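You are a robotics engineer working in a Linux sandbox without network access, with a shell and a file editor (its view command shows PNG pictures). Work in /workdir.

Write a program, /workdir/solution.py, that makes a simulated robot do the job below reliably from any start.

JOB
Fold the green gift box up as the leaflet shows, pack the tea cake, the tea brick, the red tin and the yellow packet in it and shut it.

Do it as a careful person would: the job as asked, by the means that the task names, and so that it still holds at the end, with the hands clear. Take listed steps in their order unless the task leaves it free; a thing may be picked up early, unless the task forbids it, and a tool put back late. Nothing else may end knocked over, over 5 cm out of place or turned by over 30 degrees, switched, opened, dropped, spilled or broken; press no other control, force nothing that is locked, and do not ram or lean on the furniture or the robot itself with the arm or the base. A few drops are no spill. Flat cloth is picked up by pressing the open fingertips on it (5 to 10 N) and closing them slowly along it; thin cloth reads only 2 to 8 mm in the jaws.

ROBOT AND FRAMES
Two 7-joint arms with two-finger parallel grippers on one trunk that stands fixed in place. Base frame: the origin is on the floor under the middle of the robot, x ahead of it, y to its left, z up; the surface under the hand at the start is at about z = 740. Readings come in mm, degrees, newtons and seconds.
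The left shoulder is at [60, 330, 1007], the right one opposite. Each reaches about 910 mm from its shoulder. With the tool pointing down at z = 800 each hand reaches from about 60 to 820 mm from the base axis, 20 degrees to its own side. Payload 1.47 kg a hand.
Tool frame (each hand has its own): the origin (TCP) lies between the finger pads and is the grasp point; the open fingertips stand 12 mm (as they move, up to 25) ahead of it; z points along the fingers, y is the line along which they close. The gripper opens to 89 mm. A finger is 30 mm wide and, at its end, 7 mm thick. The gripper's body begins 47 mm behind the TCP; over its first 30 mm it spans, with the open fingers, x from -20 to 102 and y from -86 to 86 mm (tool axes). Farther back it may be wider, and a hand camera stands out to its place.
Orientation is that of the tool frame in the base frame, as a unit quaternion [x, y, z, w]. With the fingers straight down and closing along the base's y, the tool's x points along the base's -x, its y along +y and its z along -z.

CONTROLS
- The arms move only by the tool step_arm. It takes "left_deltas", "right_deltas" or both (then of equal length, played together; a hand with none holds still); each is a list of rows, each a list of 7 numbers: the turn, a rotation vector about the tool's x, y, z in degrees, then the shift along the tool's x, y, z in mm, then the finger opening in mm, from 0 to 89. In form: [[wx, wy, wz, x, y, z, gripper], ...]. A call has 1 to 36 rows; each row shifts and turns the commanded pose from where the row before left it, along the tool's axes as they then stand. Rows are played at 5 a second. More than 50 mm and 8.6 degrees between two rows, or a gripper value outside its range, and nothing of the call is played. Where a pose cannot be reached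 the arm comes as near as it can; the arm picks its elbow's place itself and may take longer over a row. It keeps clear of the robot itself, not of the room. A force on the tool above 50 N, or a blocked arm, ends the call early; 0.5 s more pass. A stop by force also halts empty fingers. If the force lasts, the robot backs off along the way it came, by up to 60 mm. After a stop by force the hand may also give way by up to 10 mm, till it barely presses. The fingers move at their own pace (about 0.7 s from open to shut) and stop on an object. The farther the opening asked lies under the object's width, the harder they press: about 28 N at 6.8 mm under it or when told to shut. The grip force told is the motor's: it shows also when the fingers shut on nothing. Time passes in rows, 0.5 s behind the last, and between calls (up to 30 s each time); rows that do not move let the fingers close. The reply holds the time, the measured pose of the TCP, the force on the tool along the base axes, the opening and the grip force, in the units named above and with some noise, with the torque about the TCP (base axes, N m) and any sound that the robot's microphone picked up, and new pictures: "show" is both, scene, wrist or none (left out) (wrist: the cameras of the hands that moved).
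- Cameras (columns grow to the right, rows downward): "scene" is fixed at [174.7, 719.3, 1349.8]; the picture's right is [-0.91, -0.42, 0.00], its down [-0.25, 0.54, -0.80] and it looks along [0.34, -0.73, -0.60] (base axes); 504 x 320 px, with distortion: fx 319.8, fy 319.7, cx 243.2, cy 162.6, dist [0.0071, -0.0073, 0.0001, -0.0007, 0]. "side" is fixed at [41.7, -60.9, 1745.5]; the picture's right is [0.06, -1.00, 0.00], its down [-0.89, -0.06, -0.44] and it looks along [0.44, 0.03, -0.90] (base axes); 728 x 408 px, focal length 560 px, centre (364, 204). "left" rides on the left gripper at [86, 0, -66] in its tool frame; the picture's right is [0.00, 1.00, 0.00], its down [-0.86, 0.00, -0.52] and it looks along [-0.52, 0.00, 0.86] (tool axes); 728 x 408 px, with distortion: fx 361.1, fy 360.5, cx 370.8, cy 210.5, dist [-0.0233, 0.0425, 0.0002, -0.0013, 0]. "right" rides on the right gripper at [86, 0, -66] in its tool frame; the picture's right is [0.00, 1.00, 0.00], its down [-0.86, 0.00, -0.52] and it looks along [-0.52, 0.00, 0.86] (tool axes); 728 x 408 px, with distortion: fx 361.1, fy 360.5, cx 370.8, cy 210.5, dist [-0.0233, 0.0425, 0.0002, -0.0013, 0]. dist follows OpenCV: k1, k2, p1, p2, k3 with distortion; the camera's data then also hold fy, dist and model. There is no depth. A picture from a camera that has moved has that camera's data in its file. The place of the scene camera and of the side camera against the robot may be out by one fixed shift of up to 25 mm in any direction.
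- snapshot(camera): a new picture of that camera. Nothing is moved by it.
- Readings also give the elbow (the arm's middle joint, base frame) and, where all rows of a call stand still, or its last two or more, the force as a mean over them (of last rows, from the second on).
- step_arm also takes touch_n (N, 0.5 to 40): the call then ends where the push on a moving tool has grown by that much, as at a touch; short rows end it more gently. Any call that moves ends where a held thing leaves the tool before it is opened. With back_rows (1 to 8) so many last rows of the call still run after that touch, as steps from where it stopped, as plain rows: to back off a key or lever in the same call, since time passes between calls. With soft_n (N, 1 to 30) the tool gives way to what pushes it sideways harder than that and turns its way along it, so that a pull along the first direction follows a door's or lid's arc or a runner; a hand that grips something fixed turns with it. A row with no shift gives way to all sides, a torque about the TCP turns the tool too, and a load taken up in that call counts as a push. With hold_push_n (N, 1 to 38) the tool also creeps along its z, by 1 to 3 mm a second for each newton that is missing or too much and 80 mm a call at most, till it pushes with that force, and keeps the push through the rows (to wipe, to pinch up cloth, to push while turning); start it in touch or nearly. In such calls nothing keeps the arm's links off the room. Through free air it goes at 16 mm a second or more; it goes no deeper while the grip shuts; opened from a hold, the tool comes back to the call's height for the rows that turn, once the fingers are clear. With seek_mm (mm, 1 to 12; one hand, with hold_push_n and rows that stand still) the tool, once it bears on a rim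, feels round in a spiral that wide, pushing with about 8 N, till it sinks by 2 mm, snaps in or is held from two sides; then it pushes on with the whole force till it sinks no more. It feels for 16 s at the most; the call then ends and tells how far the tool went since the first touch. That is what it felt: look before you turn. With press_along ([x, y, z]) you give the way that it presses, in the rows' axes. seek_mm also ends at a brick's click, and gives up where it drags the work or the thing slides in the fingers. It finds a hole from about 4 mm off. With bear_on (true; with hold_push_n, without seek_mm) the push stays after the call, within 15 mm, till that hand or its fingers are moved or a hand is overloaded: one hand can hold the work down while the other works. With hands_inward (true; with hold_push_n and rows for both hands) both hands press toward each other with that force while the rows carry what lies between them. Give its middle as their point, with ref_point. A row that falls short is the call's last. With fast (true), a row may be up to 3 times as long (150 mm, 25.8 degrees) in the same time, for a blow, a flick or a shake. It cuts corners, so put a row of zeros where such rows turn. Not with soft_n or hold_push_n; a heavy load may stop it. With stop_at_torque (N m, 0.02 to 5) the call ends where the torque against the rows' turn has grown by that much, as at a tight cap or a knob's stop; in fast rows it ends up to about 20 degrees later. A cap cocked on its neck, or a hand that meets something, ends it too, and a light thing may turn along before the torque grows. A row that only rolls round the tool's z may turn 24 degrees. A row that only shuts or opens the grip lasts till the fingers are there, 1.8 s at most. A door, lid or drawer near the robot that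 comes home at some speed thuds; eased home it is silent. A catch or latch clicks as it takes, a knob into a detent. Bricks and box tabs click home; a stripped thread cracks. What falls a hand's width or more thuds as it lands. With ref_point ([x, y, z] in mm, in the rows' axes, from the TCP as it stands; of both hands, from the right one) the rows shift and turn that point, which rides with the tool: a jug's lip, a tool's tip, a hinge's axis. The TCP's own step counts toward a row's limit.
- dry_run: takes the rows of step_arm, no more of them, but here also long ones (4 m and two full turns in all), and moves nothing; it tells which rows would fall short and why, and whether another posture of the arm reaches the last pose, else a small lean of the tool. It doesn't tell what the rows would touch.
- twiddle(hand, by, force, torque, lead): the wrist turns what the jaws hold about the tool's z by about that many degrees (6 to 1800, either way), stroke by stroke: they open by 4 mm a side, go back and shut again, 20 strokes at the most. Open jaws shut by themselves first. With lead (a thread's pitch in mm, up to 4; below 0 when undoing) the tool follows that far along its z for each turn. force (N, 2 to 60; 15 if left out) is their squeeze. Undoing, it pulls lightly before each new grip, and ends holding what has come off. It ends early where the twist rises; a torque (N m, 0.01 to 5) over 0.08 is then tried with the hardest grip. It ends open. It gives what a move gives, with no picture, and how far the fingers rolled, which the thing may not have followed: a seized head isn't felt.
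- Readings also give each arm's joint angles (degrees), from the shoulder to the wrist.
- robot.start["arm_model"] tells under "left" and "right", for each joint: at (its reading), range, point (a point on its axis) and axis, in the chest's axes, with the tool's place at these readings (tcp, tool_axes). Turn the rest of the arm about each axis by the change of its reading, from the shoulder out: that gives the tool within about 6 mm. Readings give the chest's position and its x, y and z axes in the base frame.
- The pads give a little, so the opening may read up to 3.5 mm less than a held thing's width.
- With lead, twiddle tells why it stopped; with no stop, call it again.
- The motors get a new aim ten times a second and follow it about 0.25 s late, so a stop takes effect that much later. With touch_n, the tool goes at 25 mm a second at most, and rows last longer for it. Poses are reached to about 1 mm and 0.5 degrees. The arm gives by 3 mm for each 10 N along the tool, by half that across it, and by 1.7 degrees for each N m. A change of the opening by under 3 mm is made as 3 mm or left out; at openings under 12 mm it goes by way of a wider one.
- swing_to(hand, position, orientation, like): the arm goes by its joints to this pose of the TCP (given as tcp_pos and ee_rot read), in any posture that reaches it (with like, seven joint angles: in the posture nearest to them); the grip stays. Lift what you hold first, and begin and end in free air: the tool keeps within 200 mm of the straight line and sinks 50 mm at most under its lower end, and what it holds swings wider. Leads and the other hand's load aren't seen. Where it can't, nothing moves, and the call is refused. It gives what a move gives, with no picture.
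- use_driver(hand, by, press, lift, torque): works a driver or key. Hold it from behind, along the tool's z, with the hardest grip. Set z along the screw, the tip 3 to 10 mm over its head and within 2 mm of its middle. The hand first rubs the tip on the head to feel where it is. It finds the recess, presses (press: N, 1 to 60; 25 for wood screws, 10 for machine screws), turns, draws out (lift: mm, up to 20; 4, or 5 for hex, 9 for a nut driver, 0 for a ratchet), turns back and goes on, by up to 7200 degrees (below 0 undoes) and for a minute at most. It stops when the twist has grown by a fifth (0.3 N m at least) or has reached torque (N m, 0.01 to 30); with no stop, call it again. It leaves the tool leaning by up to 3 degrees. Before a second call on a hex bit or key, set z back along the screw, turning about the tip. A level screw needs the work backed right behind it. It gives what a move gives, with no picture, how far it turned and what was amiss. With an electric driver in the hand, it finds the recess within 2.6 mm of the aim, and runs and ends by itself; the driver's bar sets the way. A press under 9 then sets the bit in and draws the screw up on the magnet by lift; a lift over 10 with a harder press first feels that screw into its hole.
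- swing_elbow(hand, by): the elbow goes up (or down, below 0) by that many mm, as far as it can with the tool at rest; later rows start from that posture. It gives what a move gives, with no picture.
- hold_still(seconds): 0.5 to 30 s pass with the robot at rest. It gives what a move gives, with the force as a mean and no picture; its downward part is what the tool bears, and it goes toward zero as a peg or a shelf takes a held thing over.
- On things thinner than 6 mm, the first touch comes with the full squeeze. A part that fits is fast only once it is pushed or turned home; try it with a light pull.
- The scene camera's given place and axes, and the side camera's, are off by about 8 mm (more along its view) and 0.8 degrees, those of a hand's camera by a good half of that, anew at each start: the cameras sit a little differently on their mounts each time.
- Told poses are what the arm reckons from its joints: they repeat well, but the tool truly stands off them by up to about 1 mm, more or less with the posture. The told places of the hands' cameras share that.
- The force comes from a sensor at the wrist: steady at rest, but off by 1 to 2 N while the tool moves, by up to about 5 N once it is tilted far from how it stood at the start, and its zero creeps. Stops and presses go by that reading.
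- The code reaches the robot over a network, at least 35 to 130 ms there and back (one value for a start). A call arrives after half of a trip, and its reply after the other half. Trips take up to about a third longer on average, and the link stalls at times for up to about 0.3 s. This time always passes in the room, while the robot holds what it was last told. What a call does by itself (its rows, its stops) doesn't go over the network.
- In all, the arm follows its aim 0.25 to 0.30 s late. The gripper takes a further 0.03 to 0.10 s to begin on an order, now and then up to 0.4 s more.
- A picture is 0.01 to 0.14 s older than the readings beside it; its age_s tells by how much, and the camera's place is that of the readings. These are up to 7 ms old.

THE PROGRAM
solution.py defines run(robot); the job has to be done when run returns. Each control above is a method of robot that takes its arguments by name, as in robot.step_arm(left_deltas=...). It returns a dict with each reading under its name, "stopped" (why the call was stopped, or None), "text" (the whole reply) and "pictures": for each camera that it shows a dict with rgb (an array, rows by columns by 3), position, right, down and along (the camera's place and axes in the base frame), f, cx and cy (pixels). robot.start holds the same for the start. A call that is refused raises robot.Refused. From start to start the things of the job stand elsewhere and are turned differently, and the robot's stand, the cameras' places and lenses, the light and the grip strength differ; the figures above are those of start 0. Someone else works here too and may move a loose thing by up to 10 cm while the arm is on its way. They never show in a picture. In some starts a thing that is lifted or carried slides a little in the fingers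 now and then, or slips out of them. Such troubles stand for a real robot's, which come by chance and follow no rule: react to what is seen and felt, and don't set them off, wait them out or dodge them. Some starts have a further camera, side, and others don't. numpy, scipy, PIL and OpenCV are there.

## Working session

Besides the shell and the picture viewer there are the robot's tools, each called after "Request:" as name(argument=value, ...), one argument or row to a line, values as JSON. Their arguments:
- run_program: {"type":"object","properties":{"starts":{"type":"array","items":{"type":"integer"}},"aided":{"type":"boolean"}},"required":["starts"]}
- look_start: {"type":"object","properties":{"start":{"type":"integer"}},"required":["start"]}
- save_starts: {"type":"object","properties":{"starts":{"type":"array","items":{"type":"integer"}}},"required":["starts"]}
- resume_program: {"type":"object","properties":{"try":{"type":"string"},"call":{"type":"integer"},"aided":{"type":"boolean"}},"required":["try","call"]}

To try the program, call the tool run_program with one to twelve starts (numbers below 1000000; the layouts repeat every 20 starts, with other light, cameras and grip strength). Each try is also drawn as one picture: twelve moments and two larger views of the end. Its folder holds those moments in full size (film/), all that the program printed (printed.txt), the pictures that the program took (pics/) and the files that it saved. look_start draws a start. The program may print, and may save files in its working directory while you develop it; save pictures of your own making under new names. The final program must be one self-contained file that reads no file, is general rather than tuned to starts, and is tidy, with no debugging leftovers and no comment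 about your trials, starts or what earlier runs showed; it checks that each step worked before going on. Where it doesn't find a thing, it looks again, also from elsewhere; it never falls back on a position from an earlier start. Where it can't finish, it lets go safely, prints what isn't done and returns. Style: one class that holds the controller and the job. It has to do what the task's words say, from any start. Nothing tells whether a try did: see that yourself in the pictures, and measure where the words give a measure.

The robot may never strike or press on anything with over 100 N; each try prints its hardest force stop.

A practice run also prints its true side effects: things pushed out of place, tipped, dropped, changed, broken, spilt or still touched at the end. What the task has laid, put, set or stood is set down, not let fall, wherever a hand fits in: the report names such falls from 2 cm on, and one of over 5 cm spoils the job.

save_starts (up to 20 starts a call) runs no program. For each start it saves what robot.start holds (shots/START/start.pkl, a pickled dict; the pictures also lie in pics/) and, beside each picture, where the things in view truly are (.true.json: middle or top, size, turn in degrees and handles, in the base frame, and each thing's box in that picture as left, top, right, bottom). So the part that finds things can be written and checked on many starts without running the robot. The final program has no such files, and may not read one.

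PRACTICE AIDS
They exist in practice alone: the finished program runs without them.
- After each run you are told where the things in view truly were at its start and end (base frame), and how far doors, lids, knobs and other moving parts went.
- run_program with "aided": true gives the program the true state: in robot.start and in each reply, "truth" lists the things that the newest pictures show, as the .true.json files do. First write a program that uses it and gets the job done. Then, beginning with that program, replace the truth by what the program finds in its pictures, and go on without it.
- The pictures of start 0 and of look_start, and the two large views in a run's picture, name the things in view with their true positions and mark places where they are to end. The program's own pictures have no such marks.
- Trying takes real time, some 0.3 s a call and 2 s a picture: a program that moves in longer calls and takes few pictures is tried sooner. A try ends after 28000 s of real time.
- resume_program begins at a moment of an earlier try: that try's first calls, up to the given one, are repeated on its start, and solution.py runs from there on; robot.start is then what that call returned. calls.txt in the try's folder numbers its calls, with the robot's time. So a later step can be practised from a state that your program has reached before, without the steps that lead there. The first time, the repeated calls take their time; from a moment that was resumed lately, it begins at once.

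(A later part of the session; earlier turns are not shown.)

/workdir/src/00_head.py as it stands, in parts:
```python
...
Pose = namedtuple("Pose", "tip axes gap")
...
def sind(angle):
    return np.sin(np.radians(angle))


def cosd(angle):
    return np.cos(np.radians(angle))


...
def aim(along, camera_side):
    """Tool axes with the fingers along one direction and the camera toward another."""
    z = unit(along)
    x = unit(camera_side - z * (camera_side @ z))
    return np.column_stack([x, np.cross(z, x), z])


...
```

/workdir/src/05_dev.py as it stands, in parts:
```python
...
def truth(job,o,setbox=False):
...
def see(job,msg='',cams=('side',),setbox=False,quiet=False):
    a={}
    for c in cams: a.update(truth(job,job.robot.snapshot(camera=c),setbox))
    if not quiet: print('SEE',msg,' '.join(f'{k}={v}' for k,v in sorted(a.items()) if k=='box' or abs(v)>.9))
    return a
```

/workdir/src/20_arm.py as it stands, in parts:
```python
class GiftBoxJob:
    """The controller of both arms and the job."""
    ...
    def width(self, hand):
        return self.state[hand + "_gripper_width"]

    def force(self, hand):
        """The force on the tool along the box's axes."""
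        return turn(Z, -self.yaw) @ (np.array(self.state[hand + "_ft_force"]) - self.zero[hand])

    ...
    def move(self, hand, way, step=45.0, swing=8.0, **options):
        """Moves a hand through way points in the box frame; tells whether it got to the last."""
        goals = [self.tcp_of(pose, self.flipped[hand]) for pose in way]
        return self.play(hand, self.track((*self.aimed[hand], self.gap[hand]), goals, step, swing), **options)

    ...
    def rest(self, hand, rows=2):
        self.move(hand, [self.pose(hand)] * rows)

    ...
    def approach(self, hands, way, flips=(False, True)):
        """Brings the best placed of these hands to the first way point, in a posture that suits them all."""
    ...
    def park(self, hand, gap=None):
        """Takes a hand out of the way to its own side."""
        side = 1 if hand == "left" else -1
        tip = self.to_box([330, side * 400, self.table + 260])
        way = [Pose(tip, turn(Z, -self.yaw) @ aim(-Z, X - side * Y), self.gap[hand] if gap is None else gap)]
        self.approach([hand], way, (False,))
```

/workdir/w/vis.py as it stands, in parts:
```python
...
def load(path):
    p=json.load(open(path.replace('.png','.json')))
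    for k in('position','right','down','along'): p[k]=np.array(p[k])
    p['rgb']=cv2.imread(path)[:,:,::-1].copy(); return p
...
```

```bash
cd /workdir && ls && cat mk.sh && cat src/00_head.py src/05_dev.py src/10_const.py | cut -c1-220
```

```text
__pycache__
mk.sh
pics
runs
shots
solution.py
src
start0
w
cd /workdir; cat src/00_head.py src/05_dev.py src/10_const.py src/20_arm.py "$@" > solution.py; python3 -m py_compile solution.py
"""Folds the green gift box, packs the four teas in it and shuts it.

Box frame: origin on the table under the middle of the box's floor, y toward the lid, z up.
Lengths are in mm, angles in degrees, forces in N.
"""
from collections import namedtuple
from itertools import product

import cv2
import numpy as np
from scipy.optimize import least_squares
from scipy.spatial.transform import Rotation

X, Y, Z = np.eye(3)
HANDS = ("left", "right")
OTHER = {"left": "right", "right": "left"}

# A way point: the place of the fingertips' middle, the tool's axes and the opening.
Pose = namedtuple("Pose", "tip axes gap")


class Failure(Exception):
    """A step that could not be done."""


def sind(angle):
    return np.sin(np.radians(angle))


def cosd(angle):
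    return np.cos(np.radians(angle))


def unit(vector):
    return np.asarray(vector, float) / np.linalg.norm(vector)


def turn(axis, angle):
    return Rotation.from_rotvec(unit(axis) * np.radians(angle)).as_matrix()


def wrap(angle, period=360):
    return (angle + period / 2) % period - period / 2


def aim(along, camera_side):
    """Tool axes with the fingers along one direction and the camera toward another."""
    z = unit(along)
    x = unit(camera_side - z * (camera_side @ z))
    return np.column_stack([x, np.cross(z, x), z])


def tip_lead(gap):
    """How far the fingertips stand ahead of the TCP at an opening."""
    return float(np.interp(gap, [0, 15, 30, 50, 70, 89], [24.1, 24.8, 24.6, 22.6, 18.6, 12.2]))


import pickle, time
ARM={'left': {'at': [39.02, -17.59, -15.07, 122.69, -4.7, 74.37, -154.1], 'range': [[-175.0, 175.0], [-116.0, 118.0], [-175.0, 175.0], [-3.0, 181.0], [-175.0, 175.0], [-95.0, 178.0], [-175.0, 175.0]], 'point': [[60.0, 33
np.set_printoptions(precision=1,suppress=True,linewidth=200)
def log(*a,**k): print(*a,**k)
SH={'front wall':'FW','wall top':'WT','inner wall':'IW','right front ear':'RFE','left front ear':'LFE','right back ear':'RBE','left back ear':'LBE','right side':'RS','left side':'LS','back wall':'BW','lid':'LID','lid fla
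def truth(job,o,setbox=False):
    a={}
    for t in o.get('truth',[]):
        n=t['name'].replace('green gift box ','')
        if n in SH: a[SH[n]]=t['now']
        elif n=='green gift box':
            a['box']=(*t['centre'],t['yaw'],t['tilt'])
            if setbox: job.origin,job.yaw=np.array(t['centre'][:2]),t['yaw']
        elif 'centre' in t: job.__dict__.setdefault('tr',{})[n]=t
    job.__dict__.setdefault('ang',{}).update(a); return a
def see(job,msg='',cams=('side',),setbox=False,quiet=False):
    a={}
    for c in cams: a.update(truth(job,job.robot.snapshot(camera=c),setbox))
    if not quiet: print('SEE',msg,' '.join(f'{k}={v}' for k,v in sorted(a.items()) if k=='box' or abs(v)>.9))
    return a

# Balls that cover a hand, its camera and its wrist: x, y, z in the tool frame and the radius.
HAND_BALLS = [(0, -22, -78, 35), (0, 22, -78, 35), (0, 0, -115, 44), (-40, 0, -105, 27), (95, 0, -82, 26),
              (62, 0, -118, 16), (0, 0, -155, 44), (0, 0, -195, 48), (0, 0, -245, 54)]
LEAFLET_WIDTH, LEAFLET_HEIGHT, LEAFLET_LEAN = 420.0, 265.0, 28.0
```

```bash
cd /workdir && cat src/20_arm.py && cat w/e7.py
```

```text
class GiftBoxJob:
    """The controller of both arms and the job."""

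    def __init__(self, robot):
        self.robot = robot
        self.state = robot.start
        self.table = 740.0
        self.origin, self.yaw = np.zeros(2), 0.0
        self.leaflet = None
        self.chain = {hand: self.read_chain(hand) for hand in HANDS}
        self.gap = {hand: float(np.clip(self.state[hand + "_gripper_width"], 0, 89)) for hand in HANDS}
        self.aimed = {hand: self.measured(hand) for hand in HANDS}
        self.flipped = {hand: False for hand in HANDS}
        self.zero = {hand: np.zeros(3) for hand in HANDS}
        self.init_more()

    # ---- readings and frames

    def measured(self, hand):
        return (np.array(self.state[hand + "_tcp_pos"], float),
                Rotation.from_quat(self.state[hand + "_ee_rot"]).as_matrix())

    def joints(self, hand):
        return np.array(self.state[hand + "_joint angles"], float)

    def width(self, hand):
        return self.state[hand + "_gripper_width"]

    def force(self, hand):
        """The force on the tool along the box's axes."""
        return turn(Z, -self.yaw) @ (np.array(self.state[hand + "_ft_force"]) - self.zero[hand])

    def to_base(self, points):
        return np.asarray(points, float) @ turn(Z, self.yaw).T + [*self.origin, self.table]

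    def to_box(self, points):
        return (np.asarray(points, float) - [*self.origin, self.table]) @ turn(Z, self.yaw)

    def tcp_of(self, pose, flipped):
        axes = turn(Z, self.yaw) @ pose.axes * ([-1, -1, 1] if flipped else 1)
        return self.to_base(pose.tip) - axes[:, 2] * tip_lead(pose.gap), axes, pose.gap

    def pose(self, hand, aimed=True):
        """The commanded or the measured pose of a hand in the box frame."""
        tcp, axes = self.aimed[hand] if aimed else self.measured(hand)
        tip = self.to_box(tcp + axes[:, 2] * tip_lead(self.gap[hand]))
        return Pose(tip, turn(Z, -self.yaw) @ axes * ([-1, -1, 1] if self.flipped[hand] else 1), self.gap[hand])

    # ---- arm model

    def read_chain(self, hand):
        model = self.state["arm_model"][hand] if "arm_model" in self.state else ARM[hand]
        chest, place = np.array(self.state["chest axes"]).T, np.array(self.state["chest position"])
        axes = np.array([unit(chest @ axis) for axis in model["axis"]])
        return {"at": np.array(model["at"]), "range": np.array(model["range"]), "axes": axes,
                "cross": np.array([np.cross(np.eye(3), axis) for axis in axes]),
                "points": np.array(model["point"]) @ chest.T + place,
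                "tcp": chest @ model["tcp"] + place, "tool": chest @ np.array(model["tool_axes"]).T}

    def forward(self, hand, joints):
        """For rows of joint angles: the TCP, the tool's axes and each joint's point and axis."""
        chain, count = self.chain[hand], len(joints)
        turned, shift = np.tile(np.eye(3), (count, 1, 1)), np.zeros((count, 3))
        angles = np.radians(joints - chain["at"])[:, :, None, None]
        steps = np.eye(3) + np.sin(angles) * chain["cross"] + (1 - np.cos(angles)) * (chain["cross"] @ chain["cross"])
        points, axes = np.empty((count, 7, 3)), np.empty((count, 7, 3))
        for i in range(7):
            points[:, i], axes[:, i] = turned @ chain["points"][i] + shift, turned @ chain["axes"][i]
            turned = turned @ steps[:, i]
            shift = points[:, i] - turned @ chain["points"][i]
        return turned @ chain["tcp"] + shift, turned @ chain["tool"], points, axes

    def solve(self, hand, joints, tcp, axes, rounds=3):
        """Moves rows of joint angles the shortest way to a pose, as the robot does; also gives what is left over."""
        for _ in range(rounds):
            at, tool, points, hinges = self.forward(hand, joints)
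            error = np.hstack([(tcp - at) / 300, Rotation.from_matrix(axes @ tool.transpose(0, 2, 1)).as_rotvec()])
            jacobian = np.concatenate([np.cross(hinges, at[:, None] - points) / 300, hinges], axis=2)
            step = jacobian @ np.linalg.solve(jacobian.transpose(0, 2, 1) @ jacobian + 1e-4 * np.eye(6), error[..., None])
            step = np.degrees(step[..., 0])
            joints = joints + step / np.maximum(1, np.abs(step).max(axis=1, keepdims=True) / 20)
        return joints, 300 * np.abs(error).max(axis=1)

    def follow(self, hand, joints, track):
        """The joint angles along a track (steps, candidates, 7) and each candidate's room to its limits in degrees."""
        trail, room = [joints], np.full(len(joints), 90.0)
        low, high = self.chain[hand]["range"].T
        for tcp, axes, _ in track:
            joints, miss = self.solve(hand, joints, tcp, axes)
            room = np.min([room, (joints - low).min(axis=1), (high - joints).min(axis=1), joints[:, 3] - 25,
                           45 - np.abs(joints - trail[-1]).max(axis=1), np.where(miss < 3, 90, -miss)], axis=0)
            trail.append(joints)
        return np.array(trail[1:]), room

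    def spheres(self, hand, joints, gap):
        """Balls that cover the hand and the arm, for rows of joint angles: their middles and radii."""
        tcp, tool, points, _ = self.forward(hand, joints)
        balls = np.array(HAND_BALLS + [ball for side in (-1, 1) for ball in (
            (0, side * (gap / 2 + 3), 5, 17), (0, side * (gap / 2 + 8), -22, 18), (0, side * (40 + gap / 3), -46 - gap / 5, 17))])
        on_hand = tcp[:, None] + balls[:, :3] @ tool.transpose(0, 2, 1)
        share = np.linspace(0, 1, 7)[:, None]
        forearm = points[:, None, 5] + share * (points[:, None, 3] - points[:, None, 5])
        upper = points[:, None, 3] + share[1:6] * (points[:, None, 1] - points[:, None, 3])
        return np.concatenate([on_hand, forearm, upper], axis=1), np.r_[balls[:, 3], 56, 60, [66] * 10]

    def clearance(self, hand, joints, gap, other=None):
        """For rows of joint angles: the least distance to the other arm, the leaflet and the table."""
        middles, radii = self.spheres(hand, joints, gap)
        other_joints, other_gap = other or (self.joints(OTHER[hand]), self.gap[OTHER[hand]])
        theirs, their_radii = self.spheres(OTHER[hand], other_joints[None], other_gap)
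        apart = np.linalg.norm(middles[:, :, None] - theirs[0], axis=3) - radii[:, None] - their_radii
        upper = (middles[:, :, 2] - radii - self.table)[:, radii > 20]
        return np.min([apart.min(axis=(1, 2)), (self.from_leaflet(middles) - radii).min(axis=1), upper.min(axis=1)], axis=0)

    def from_leaflet(self, points):
        """Distance of points (base frame) from the leaflet and its stand."""
        if self.leaflet is None:
            return np.full(points.shape[:-1], 1e3)
        foot, heading = self.leaflet
        local = (points - [*foot, self.table]) @ turn(Z, heading)
        outside = np.stack([local[..., 2] * sind(LEAFLET_LEAN) - local[..., 0] * cosd(LEAFLET_LEAN),
                            np.abs(local[..., 1]) - LEAFLET_WIDTH / 2, local[..., 2] - LEAFLET_HEIGHT], axis=-1)
        return np.linalg.norm(np.maximum(outside, 0), axis=-1) + np.minimum(outside.max(axis=-1), 0)

    # ---- motion

    @staticmethod
    def track(start, goals, step=45.0, swing=8.0):
        """Cuts straight moves between TCP poses into rows of at most so many mm and degrees."""
        tcp, axes, gap = start
        rows = []
        for goal_tcp, goal_axes, goal_gap in goals:
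            spin = Rotation.from_matrix(axes.T @ goal_axes).as_rotvec()
            count = int(max(np.linalg.norm(goal_tcp - tcp) / step, np.degrees(np.linalg.norm(spin)) / swing)) + 1
            for share in np.arange(1, count + 1) / count:
                rows.append((tcp + share * (goal_tcp - tcp), axes @ Rotation.from_rotvec(share * spin).as_matrix(), goal_gap))
            tcp, axes, gap = goal_tcp, goal_axes, goal_gap
        return rows

    def play(self, hand, track, **options):
        """Plays a track of TCP poses; tells whether it ran to its end."""
        for first in range(0, len(track), 36):
            (tcp, axes), rows = self.aimed[hand], []
            for next_tcp, next_axes, gap in track[first:first + 36]:
                spin = Rotation.from_matrix(axes.T @ next_axes).as_rotvec(degrees=True)
                rows.append([*map(float, spin), *map(float, axes.T @ (next_tcp - tcp)), float(np.clip(gap, 0, 89))])
                tcp, axes = next_tcp, next_axes
            self.state = self.robot.step_arm(**{hand + "_deltas": rows}, **options)
            self.aimed[hand], self.gap[hand] = (tcp, axes), rows[-1][6]
            at, tool = self.measured(hand)
            off = np.linalg.norm(at - tcp) > 1.6 or Rotation.from_matrix(tool.T @ axes).magnitude() > 0.018
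            cut = bool(self.state["stopped"]) or "out of reach" in self.state["text"]
            if cut or (off and np.linalg.norm(self.force(hand)) < 1.5):
                self.aimed[hand] = at, tool
            if cut:
                if "touch_n" not in options: log("CUT", hand, [l for l in self.state["text"].split("\n") if "out of reach" in l], self.state["stopped"]) #D
                return False
        return True

    def move(self, hand, way, step=45.0, swing=8.0, **options):
        """Moves a hand through way points in the box frame; tells whether it got to the last."""
        goals = [self.tcp_of(pose, self.flipped[hand]) for pose in way]
        return self.play(hand, self.track((*self.aimed[hand], self.gap[hand]), goals, step, swing), **options)

    def shift(self, hand, by, gap=None, **options):
        now = self.pose(hand)
        return self.move(hand, [Pose(now.tip + by, now.axes, now.gap if gap is None else gap)], **options)

    def rest(self, hand, rows=2):
        self.move(hand, [self.pose(hand)] * rows)

    def journeys(self, start, goal):
        """Tracks from one TCP pose to another by way of a safe height, rolling either way round."""
        def split(axes):
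            lean = Rotation.align_vectors(axes[:, 2], -Z)[0]
            level = lean.inv().apply(axes[:, 0])
            return lean.as_rotvec(), np.degrees(np.arctan2(level[1], level[0]))

        (lean_a, roll_a), (lean_b, roll_b) = split(start[1]), split(goal[1])
        height = self.table + self.headroom
        top_a, top_b = (np.array([*tcp[:2], max(tcp[2], height)]) for tcp in (start[0], goal[0]))
        short = wrap(roll_b - roll_a)
        for roll in (short, short - np.copysign(360, short)):
            count = int(max(np.linalg.norm(top_b - top_a) / 45, (abs(roll) + np.degrees(np.linalg.norm(lean_b - lean_a))) / 8)) + 1
            across = [(top_a + share * (top_b - top_a),
                       Rotation.from_rotvec(lean_a + share * (lean_b - lean_a)).as_matrix()
                       @ turn(Z, roll_a + share * roll) @ aim(-Z, X), goal[2]) for share in np.arange(1, count + 1) / count]
            rise = self.track(start, [(top_a, *start[1:])]) if top_a[2] > start[0][2] else []
            yield rise + across

    def postures(self, hand, tcp, axes):
        """Joint angles that reach a pose, with the elbow from upright to well out."""
        reach = tcp - self.chain[hand]["points"][0]
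        bearing = np.degrees(np.arctan2(reach[1], reach[0])) * (1 if hand == "right" else -1)
        seeds = np.array([[bearing + out, lift, -out, 120, wrist, 60, 0]
                          for out, lift, wrist in ((0, 5, 0), (65, -20, -20), (75, -50, -50))], float)
        _, tool, _, hinges = self.forward(hand, seeds)
        seeds[:, 6] = np.degrees(np.arctan2((np.cross(tool[:, :, 0], axes[:, 0]) * hinges[:, 6]).sum(axis=1), tool[:, :, 0] @ axes[:, 0]))
        joints, miss = self.solve(hand, seeds, tcp, axes, 20)
        joints[:, 6] = wrap(joints[:, 6])
        return joints[miss < 3]

    def options(self, hand, way, flips=(False, True), other=None):
        """The ways in which an arm can work through way points, best first: (merit, flipped, first and last joint angles)."""
        found = []
        for flipped in flips:
            goals = [self.tcp_of(pose, flipped) for pose in way]
            top = (np.array([*goals[0][0][:2], max(goals[0][0][2], self.table + self.headroom)]), *goals[0][1:])
            seeds = self.postures(hand, *top[:2])
            if len(seeds):
                trail, room = self.follow(hand, seeds, self.track(top, goals))
                gap = max(pose.gap for pose in way)
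                for i, joints in enumerate(seeds):
                    clear = self.clearance(hand, trail[:, i], gap, other).min()
                    travel = np.abs(joints - self.joints(hand)).max()
                    found.append((min(room[i], clear, 30) - travel / 60, flipped, joints, trail[-1, i]))
        return sorted(found, key=lambda option: -option[0])

    def approach(self, hands, way, flips=(False, True)):
        """Brings the best placed of these hands to the first way point, in a posture that suits them all."""
        for hand in hands:
            self.make_room(hand, way, flips)
        ranked = [(*option, hand) for hand in hands for option in self.options(hand, way, flips)[:1]]
        merit, flipped, joints, _, hand = max(ranked, key=lambda option: option[0], default=(-99,) * 5)
        log("approach", hand, "merit %.0f" % merit, flipped, np.round(joints)) #D
        if merit < -8:
            raise Failure("no arm can reach the place for the next step")
        self.travel(hand, way[0], flipped, joints)
        return hand

    def make_room(self, hand, way, flips):
        pass

    def travel(self, hand, pose, flipped, joints):
        """Goes over the top to a way point and arrives in about the given posture."""
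        goal = self.tcp_of(pose, flipped)
        ranked = []
        for track in self.journeys((*self.aimed[hand], self.gap[hand]), goal):
            trail, room = self.follow(hand, self.joints(hand)[None], track)
            clear = self.clearance(hand, trail[:, 0], 89).min()
            ranked.append((min(room[0], clear, 10) - np.abs(trail[-1, 0] - joints).max() / 10, track))
        merit, track = max(ranked, key=lambda entry: entry[0])
        self.play(hand, track)
        off = np.abs(self.joints(hand) - joints).max()
        if off > 20: log("  swing", hand, "merit %.0f" % merit, np.round(self.joints(hand))) #D
        if off > 20:
            self.swing(hand, *track[-1][:2], joints)
        self.flipped[hand] = flipped
        self.zero[hand] = np.array(self.state[hand + "_ft_force"])
        if not self.move(hand, [pose]):
            raise Failure(f"the {hand} hand was stopped on its way")

    def swing(self, hand, tcp, axes, joints):
        try:
            self.state = self.robot.swing_to(hand=hand, position=tcp.tolist(), like=joints.tolist(),
                                             orientation=Rotation.from_matrix(axes).as_quat().tolist())
        except self.robot.Refused:
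            log("swing refused") #D
            return
        self.aimed[hand] = self.measured(hand)

    def park(self, hand, gap=None):
        """Takes a hand out of the way to its own side."""
        side = 1 if hand == "left" else -1
        tip = self.to_box([330, side * 400, self.table + 260])
        way = [Pose(tip, turn(Z, -self.yaw) @ aim(-Z, X - side * Y), self.gap[hand] if gap is None else gap)]
        self.approach([hand], way, (False,))

    def init_more(self): self.headroom=150
def fold(b,hands,c,e,L,name,over=(120,)):
    c=np.array(c,float); e=np.array(e,float); cam=np.cross(e,Z)
    def R(th): return aim(-cosd(th)*Z+sind(th)*e,cam)
    def ep(th): return cosd(th)*e+sind(th)*Z
    def rep(m):
        b.rest(h); p,Rm,_=b.pose(h,False); F=b.force(h); a=see(b,quiet=True)
        print(m,'tip %.1f %.1f'%((p-c)@e,p[2]),'th %.1f'%np.degrees(np.arcsin(Rm[:,2]@e)),'F %.1f %.1f'%(F@e,F[2]),'g',b.width(h),b.state[h+'_finger_force'],name,a.get(name),a.get('box'))
    a0=25.; g=L+a0+8; th=-np.degrees(3/g); dep=8
    def pose(a,z,th,g): return Pose(c-a*e+z*Z+ep(th)*(g/2+5.3),R(th),g)
    h=b.approach(hands,[pose(a0+5.3,50,th,g),pose(a0+5.3,0,th,g),pose(a0+5.3,0,40,g),pose(a0+5.3,10,-20,g),pose(a0+5.3,10,50,g)])
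    b.move(h,[pose(a0+5.3,6,th,g)])
    b.move(h,[pose(a0+5.3,3-dep+.4,th,g)],step=3); rep('down')
    g=L+a0-4
    b.move(h,[pose(a0+5.3+2,3-dep+.4,th,g)]); rep('closed')
    for als in((5,10),(15,20,25,30),(35,40,45),(50,55,60)):
        way=[]
        for al in als:
            dx=a0+5.3+L*cosd(al); dz=L*sind(al)-3+1.5*(1-cosd(al))
            th=np.degrees(np.arctan2(dz,dx)); gg=np.hypot(dx,dz)-5.3-4-al/15
            if g-gg>2: g-=3.05
            way.append(pose(a0+5.3+2,3-dep,th,g))
        b.move(h,way); rep(al)
    g2=L+a0+5
    b.move(h,[pose(a0+7,3-dep,th,g2)]*2+[pose(a0+7,10,th,g2),pose(a0+7,60,0,g2)]); rep('rel')
    see(b,setbox=True,quiet=True); al=b.ang[name]
    def P(x,z,th,g): return Pose(c+x*e+z*Z,R(th),g)
    g=L*cosd(al)+16
    b.move(h,[P(g/2-8,50,0,g),P(g/2-8,9,0,g)])
    way=[]; d=L*sind(al)-9
    for a in np.linspace(al,90,7):
        g=max(d/np.tan(np.radians(a))+3/sind(a),0) if a<89 else 0
        way.append(P(L*cosd(a)+1.5-g/2,L*sind(a)-d,0,g))
    b.move(h,way+[way[-1]]*2); rep('pinch')
    r=L-d-1.5
    for o in over:
        b.move(h,[P(r*cosd(a),1.5+r*sind(a),a-90,0) for a in np.linspace(90,o,5)],swing=5); rep(o)
        back=o-28
        b.move(h,[P(r*cosd(a),1.5+r*sind(a),a-90,0) for a in np.linspace(o,back,5)],swing=5); rep(back)
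        b.move(h,[P(r*cosd(back),1.5+r*sind(back),back-90,25)]*3); rep('open')
        b.move(h,[P(0,1.5+r,0,25),P(0,1.5+r,0,0),P(0,1.5+r,0,0)][:1 if o==over[-1] else 3])
    b.move(h,[P(0,120,0,25)])
def run(robot):
    b=GiftBoxJob(robot); truth(b,robot.start,True)
    b.park('left')
    fold(b,['right'],[86.5,0,0],X,47.5,'RS',(100,120,140))
```

View /workdir/start0/pics/000_side.png

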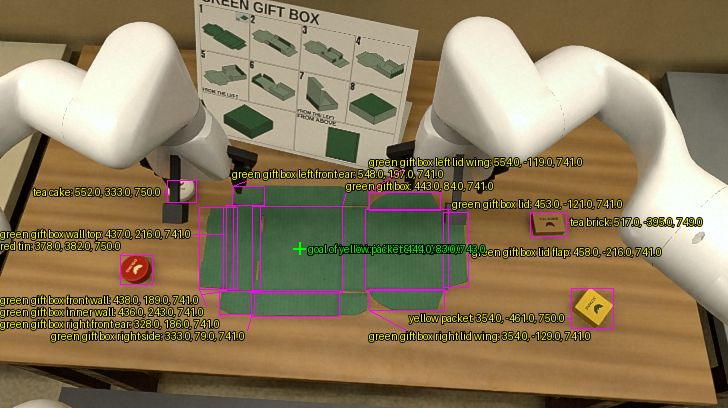

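View /workdir/start0/pics/000_left.png

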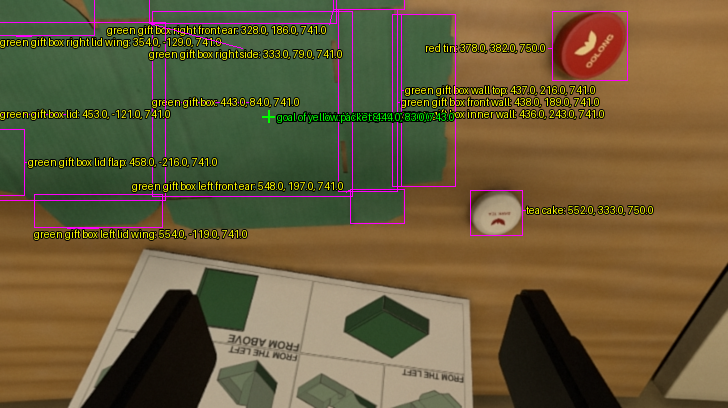

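```bash
cd /workdir && ls w runs && cat w/e5.py 2>/dev/null | head -60; cat runs/012*/printed.txt | head -50; cat shots/0/pics/000_side.true.json | python3 -c "import json,sys; [print(t) for t in json.load(sys.stdin)]" | cut -c1-330
```

```text
runs:
002_start0
003_start0
004_start0
005_start0
006_start0
007_start0
008_start0
009_start0
010_start0
011_start0
012_start0
013_start0
014_start0
015_start0

w:
a.png
b.png
c.png
e1.py
e2.py
e3.py
e4.py
e5.py
e6.py
e7.py
kin0.py
lib0.py
lib1.py
scenes.png
sides.png
vis.py
def fold(b,h,c,e,L,name,cam,over=(120,)):
    c=np.array(c,float); e=np.array(e,float); t=np.cross(e,Z)
    def R(th): return frame(-cosd(th)*Z+sind(th)*e,cam)
    def ep(th): return cosd(th)*e+sind(th)*Z
    def rep(m):
        b.still(h,2); p,Rm=b.tip(h); F=b.force(h); a=b.truth(robot_.snapshot(camera='side'))
        print(m,'tip %.1f %.1f'%((p-c)@e,p[2]),'th %.1f'%np.degrees(np.arcsin(Rm[:,2]@e)),'F %.1f %.1f'%(F@e,F[2]),'g',b.last[h+'_gripper_width'],b.last[h+'_finger_force'],name,a.get(name),a.get('box'))
    a0=25.; g=L+a0+8; th=-np.degrees(3/g); dep=8
    def pose(a,z,th,g): return (c-a*e+z*Z+ep(th)*(g/2+5.3),R(th),g)
    b.path(**{h:[pose(a0+5.3,50,th,g),pose(a0+5.3,6,th,g)]})
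    b.path(v=3,**{h:[pose(a0+5.3,3-dep+.4,th,g)]}); rep('down')
    g=L+a0-4
    b.path(**{h:[pose(a0+5.3+2,3-dep+.4,th,g)]}); rep('closed')
    for als in((5,10),(15,20,25,30),(35,40,45),(50,55,60)):
        way=[]
        for al in als:
            dx=a0+5.3+L*cosd(al); dz=L*sind(al)-3+1.5*(1-cosd(al))
            th=np.degrees(np.arctan2(dz,dx)); gg=np.hypot(dx,dz)-5.3-4-al/15
            if g-gg>2: g-=3.05
            way.append(pose(a0+5.3+2,3-dep,th,g))
        b.path(**{h:way}); rep(al)
    g2=L+a0+5
    b.path(**{h:[pose(a0+7,3-dep,th,g2)]*2+[pose(a0+7,10,th,g2),pose(a0+7,60,0,g2)]}); rep('rel')
    a=b.truth(robot_.snapshot(camera='side'),True); al=b.ang[name]
    def P(x,z,th,g): return (c+x*e+z*Z,R(th),g)
    g=L*cosd(al)+16
    b.path(**{h:[P(g/2-8,50,0,g),P(g/2-8,9,0,g)]})
    way=[]; d=L*sind(al)-9
    for a in np.linspace(al,90,7):
        g=max(d/np.tan(np.radians(a))+3/sind(a),0) if a<89 else 0
        way.append(P(L*cosd(a)+1.5-g/2,L*sind(a)-d,0,g))
    b.path(**{h:way+[way[-1]]*2}); rep('pinch')
    r=L-d-1.5
    for o in over:
        b.path(w=5,**{h:[P(r*cosd(a),1.5+r*sind(a),a-90,0) for a in np.linspace(90,o,5)]}); rep(o)
        back=o-28
        b.path(w=5,**{h:[P(r*cosd(a),1.5+r*sind(a),a-90,0) for a in np.linspace(o,back,5)]}); rep(back)
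        b.path(**{h:[P(r*cosd(back),1.5+r*sind(back),back-90,25)]*3}); rep('open')
        b.path(**{h:[P(0,1.5+r,0,25),P(0,1.5+r,0,0),P(0,1.5+r,0,0)][:1 if o==over[-1] else 3]})
    b.path(**{h:[P(0,120,0,25)]})
def run(robot):
    global robot_; robot_=robot
    b=B(robot); b.verbose=False
    b.roll('right',-80); b.go('left',[0,-250,200])
    fold(b,'right',[86.5,0,0],X,47.5,'RS',Y,(100,120,140))
134 [-134.1    1.3] [133.9   0.9] F [-1.3  2.7] [1.7 2.1] 0.0 0.0 (443.0, 84.0, 741.0)
131 [-132.9    1. ] [133.    0.8] F [-4.6  0.9] [5.2 2.3] -0.0 -0.0 (443.0, 84.0, 741.0)
l [-109.1    0.     2.1] at [-112.5   -1.1    2.8] re 0.7 F [-7.3 -0.3 -0.2] g 41.6  
r [109.1   0.    2.1] at [112.9  -0.8   2.7] re 0.8 F [7.3 0.7 3.1] g 41.6  
129 [-132.5    1.1] [132.8   0.8] F [-7.4 -0.3] [7.4 2.9] -0.0 -0.0 (443.0, 85.0, 742.0)
l [-108.1    0.     5.1] at [-112.4   -1.5    7. ] re 0.9 F [-8.5 -0.2 -0.1] g 42.0  
r [108.1   0.    5.1] at [112.8  -0.1   3.2] re 0.7 F [ 8.9  0.  -0.9] g 42.0  
128 [-132.2    5.3] [132.9   0.9] F [-8.6 -0.2] [ 8.7 -0.8] 0.0 -0.0 (443.0, 85.0, 744.0)
l [-107.1    0.     8.1] at [-112.6   -1.2    9.8] re 0.9 F [-9.2 -0.4 -0.3] g 42.0  
r [107.1   0.    8.1] at [112.3  -0.5   6.1] re 0.9 F [ 9.7  0.1 -0.5] g 42.0  
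127 [-132.7    8.1] [132.1   4.2] F [-9.2 -0.4] [ 9.6 -0.6] 0.1 0.1 (444.0, 85.0, 747.0)
l [-106.1    0.    12.1] at [-110.9   -0.7   14.5] re 0.6 F [-16.1  -0.6   0. ] g 43.2  
r [106.1   0.   12.1] at [110.6  -0.8  11.8] re 0.3 F [16.3  0.  -0.7] g 43.2  
126 [-130.8   12.5] [130.6   9.9] F [-15.9  -0.1] [16.4 -0.7] 9.4 9.0 (444.0, 85.0, 744.0)
l [-105.1    0.    16.1] at [-106.8   -1.1   18.5] re 0.6 F [-16.6  -0.3   1.7] g 43.6  
r [105.1   0.   16.1] at [110.8  -0.4  16. ] re 0.4 F [17.6 -0.   0.2] g 43.6  
125 [-126.8   16.3] [130.6  14.3] F [-17.7   1.7] [17.6  0.4] 19.1 17.0 (442.0, 85.0, 741.0)
l [-103.1    0.    21.1] at [-105.3   -0.5   24.4] re 0.6 F [-17.6  -1.1   4.2] g 43.6  
r [103.1   0.   21.1] at [105.3  -1.1  24.4] re 0.7 F [20.4  1.7  5.4] g 44.0  
123 [-125.3   22.5] [125.   22.8] F [-17.4   4.3] [20.4  5.8] 27.5 28.3 (443.0, 85.0, 741.0)
l [-100.1    0.    26.1] at [-101.7   -0.4   30.5] re 0.6 F [-15.4  -1.5   5.7] g 43.2  
r [100.1   0.   26.1] at [101.   -1.1  31.4] re 0.5 F [18.8  0.9  8.4] g 44.0  
120 [-121.6   28.7] [120.6  29.8] F [-15.3   5.9] [18.7  8.7] 36.6 38.6 (443.0, 85.0, 741.0)
l [-95.1   0.   32.1] at [-96.   -0.6  37.4] re 0.6 F [-13.3  -2.8   8.2] g 42.8  
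r [95.1  0.  32.1] at [96.2 -0.9 36.1] re 0.2 F [20.9  1.7 14.8] g 44.4  
115 [-115.8   35.8] [115.8  34.4] F [-13.4   8.4] [20.7 15. ] 48.3 46.1 (444.0, 85.0, 741.0)
l [-118.1    0.    32.1] at [-107.8    2.    22.9] re 1.8 F [-3.4 -0.1  1.1] g 41.2  
r [118.1   0.   32.1] at [106.9   1.8  27.8] re 1.7 F [ 3.2 -0.2  0.1] g 40.8  
rel [-127.6   20.2] [126.8  25.1] F [-3.   1.6] [3.  0.1] 23.6 30.8 (443.0, 82.0, 741.0)
time_s
things
```

```bash
cd /workdir && cat runs/015*/printed.txt | head -20; cat runs/015*/calls.txt | cut -c1-150 | head -30
```

```text
approach left merit 28 False [-15. -40.   0. 144.   0.  76. -60.]
approach right merit 29 False [116.  19. -64. 119.  20.  53. -51.]
  swing right merit 7 [ 92.  11. -37. 119.   7.  51. -42.]
down tip 14.1 0.3 th -1.6 F 3.4 16.5 g 82.8 8.1 RS 0.0 (444.0, 84.0, 741.0, -177.0, 0)
closed tip 9.3 0.5 th -1.6 F 7.3 16.7 g 70.8 7.7 RS 0.1 (446.0, 86.0, 741.0, -177.0, 0)
10 tip 6.1 2.3 th 2.8 F 3.4 9.9 g 70.8 8.5 RS 5.7 (448.0, 87.0, 741.0, -177.0, 0)
CUT right [] stopped in row 4 (right hand): the held thing left the tool; the commanded pose is now the measured one
30 tip -0.6 9.0 th 15.3 F 0.3 1.8 g 61.6 0.2 RS 2.3 (451.0, 86.0, 741.0, -177.0, 0)
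45 tip -1.9 11.2 th 25.7 F -0.8 2.7 g 59.6 0.7 RS 2.3 (448.0, 85.0, 741.0, -177.0, 0)
60 tip -6.0 14.0 th 35.8 F 0.7 2.4 g 54.0 0.1 RS 2.3 (447.0, 85.0, 741.0, -177.0, 0)
rel tip 11.9 59.8 th 0.1 F -0.6 0.2 g 78.0 0.0 RS 2.3 (449.0, 85.0, 741.0, -177.0, 0)
pinch tip 1.4 54.0 th 0.2 F -0.8 0.1 g 0.0 22.2 RS 2.3 (449.0, 85.0, 741.0, -177.0, 0)
100 tip -9.3 53.7 th 10.2 F -0.2 -0.1 g 0.0 22.8 RS 2.3 (449.0, 85.0, 741.0, -177.0, 0)
72 tip 16.4 51.8 th -17.7 F -0.9 0.5 g 0.0 23.3 RS 2.3 (449.0, 85.0, 741.0, -177.0, 0)
open tip 16.2 51.3 th -17.7 F -0.9 0.5 g 24.8 0.1 RS 2.3 (449.0, 85.0, 741.0, -177.0, 0)
120 tip -26.8 47.2 th 30.1 F 0.2 -0.1 g 0.0 21.6 RS 2.3 (449.0, 85.0, 741.0, -177.0, 0)
92 tip -2.0 54.7 th 2.0 F -0.1 0.2 g 0.0 23.0 RS 2.3 (449.0, 85.0, 741.0, -177.0, 0)
open tip -2.0 54.1 th 2.0 F -0.0 0.2 g 24.8 0.1 RS 2.3 (449.0, 85.0, 741.0, -177.0, 0)
140 tip -40.5 34.9 th 50.2 F -0.2 -0.4 g 0.0 22.1 RS 2.3 (449.0, 85.0, 741.0, -177.0, 0)
112 tip -20.1 50.5 th 22.4 F -0.5 -0.1 g 0.0 22.7 RS 2.3 (449.0, 85.0, 741.0, -177.0, 0)
1 4.2 s step_arm
2 5.0 s step_arm
3 8.5 s step_arm
4 9.8 s swing_to
5 11.0 s step_arm
6 11.8 s step_arm
7 13.9 s step_arm
8 14.9 s step_arm
9 15.0 s snapshot
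10 16.5 s step_arm
11 17.5 s step_arm
12 17.6 s snapshot
13 18.6 s step_arm
14 19.7 s step_arm
15 19.8 s snapshot
16 21.8 s step_arm
17 22.9 s step_arm
18 23.0 s snapshot
19 24.2 s step_arm
20 25.3 s step_arm
21 25.3 s snapshot
22 26.6 s step_arm
23 27.6 s step_arm
24 27.7 s snapshot
25 30.0 s step_arm
26 31.0 s step_arm
27 31.1 s snapshot
28 31.2 s snapshot
29 32.3 s step_arm
30 34.7 s step_arm
```

```bash
cd /workdir && cat > w/e8.py <<'EOF'
    def init_more(self): self.headroom=150
def fold(b,hands,c,e,L,name,over=(120,),a0=22.,dep=15,top=60):
    c=np.array(c,float); e=np.array(e,float); cam=np.cross(e,Z)
    def R(th): return aim(-cosd(th)*Z+sind(th)*e,cam)
    def ep(th): return cosd(th)*e+sind(th)*Z
    def rep(m):
        b.rest(h); p,Rm,_=b.pose(h,False); F=b.force(h); a=see(b,quiet=True)
        print(m,'tip %.1f %.1f'%((p-c)@e,p[2]),'th %.1f'%np.degrees(np.arcsin(Rm[:,2]@e)),'F %.1f %.1f'%(F@e,F[2]),'g %.1f'%b.gap[h],b.width(h),b.state[h+'_finger_force'],name,a.get(name),a.get('box')[:2])
    g=L+a0+6; th=-np.degrees(2.5/g)
    def pose(a,z,th,g): return Pose(c-a*e+z*Z+ep(th)*(g/2+5.3),R(th),g)
    h=b.approach(hands,[pose(a0+5.3,50,th,g),pose(a0+5.3,0,th,g),pose(a0+5.3,0,40,g),pose(a0+5.3,10,-20,g),pose(a0+5.3,10,50,g)])
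    b.move(h,[pose(a0+5.3,6,th,g)])
    b.move(h,[pose(a0+5.3,3-dep*.6,th,g)],step=3); rep('down')
    g=L+a0-7
    b.move(h,[pose(a0+5.3-3.5,3-dep*.6,th,g)]); rep('closed')
    for als in((4,8),(12,16),(20,25,30),(35,40,45),(50,55,60),(65,70)):
        way=[]
        for al in als:
            if al>top: break
            dx=a0+5.3+L*cosd(al); dz=L*sind(al)-3+1.5*(1-cosd(al))
            th=np.degrees(np.arctan2(dz,dx))+1.7*min(al/8,1); gg=np.hypot(dx,dz)-5.3-8-al/15
            if g-gg>2: g-=3.05
            way.append(pose(a0+5.3-(L+a0-g)/2*.7,3-dep*min(1,.6+al/20),th,g))
        if way: b.move(h,way); rep(al)
    g2=L+a0+5
    b.move(h,[pose(a0+7,3-dep/2,th,g2)]*2+[pose(a0+7,10,th,g2),pose(a0+7,60,0,g2)]); rep('rel')
    see(b,setbox=True,quiet=True); al=b.ang[name]
    if al<10: return
    def P(x,z,th,g): return Pose(c+x*e+z*Z,R(th),g)
    g=L*cosd(al)+16
    b.move(h,[P(g/2-8,50,0,g),P(g/2-8,9,0,g)])
    way=[]; d=L*sind(al)-9
    for a in np.linspace(al,90,7):
        g=max(d/np.tan(np.radians(a))+3/sind(a),0) if a<89 else 0
        way.append(P(L*cosd(a)+1.5-g/2,L*sind(a)-d,0,g))
    b.move(h,way+[way[-1]]*2); rep('pinch')
    r=L-d-1.5
    for o in over:
        b.move(h,[P(r*cosd(a),1.5+r*sind(a),a-90,0) for a in np.linspace(90,o,5)],swing=5); rep(o)
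        back=o-28
        b.move(h,[P(r*cosd(a),1.5+r*sind(a),a-90,0) for a in np.linspace(o,back,5)],swing=5); rep(back)
        b.move(h,[P(r*cosd(back),1.5+r*sind(back),back-90,25)]*3); rep('open')
        b.move(h,[P(0,1.5+r,0,25),P(0,1.5+r,0,0),P(0,1.5+r,0,0)][:1 if o==over[-1] else 3])
    b.move(h,[P(0,120,0,25)])
def run(robot):
    b=GiftBoxJob(robot); truth(b,robot.start,True)
    b.park('left')
    fold(b,['right'],[86.5,0,0],X,47.5,'RS',(100,120,135))
EOF
sh mk.sh w/e8.py
```

```text
(no output)
```

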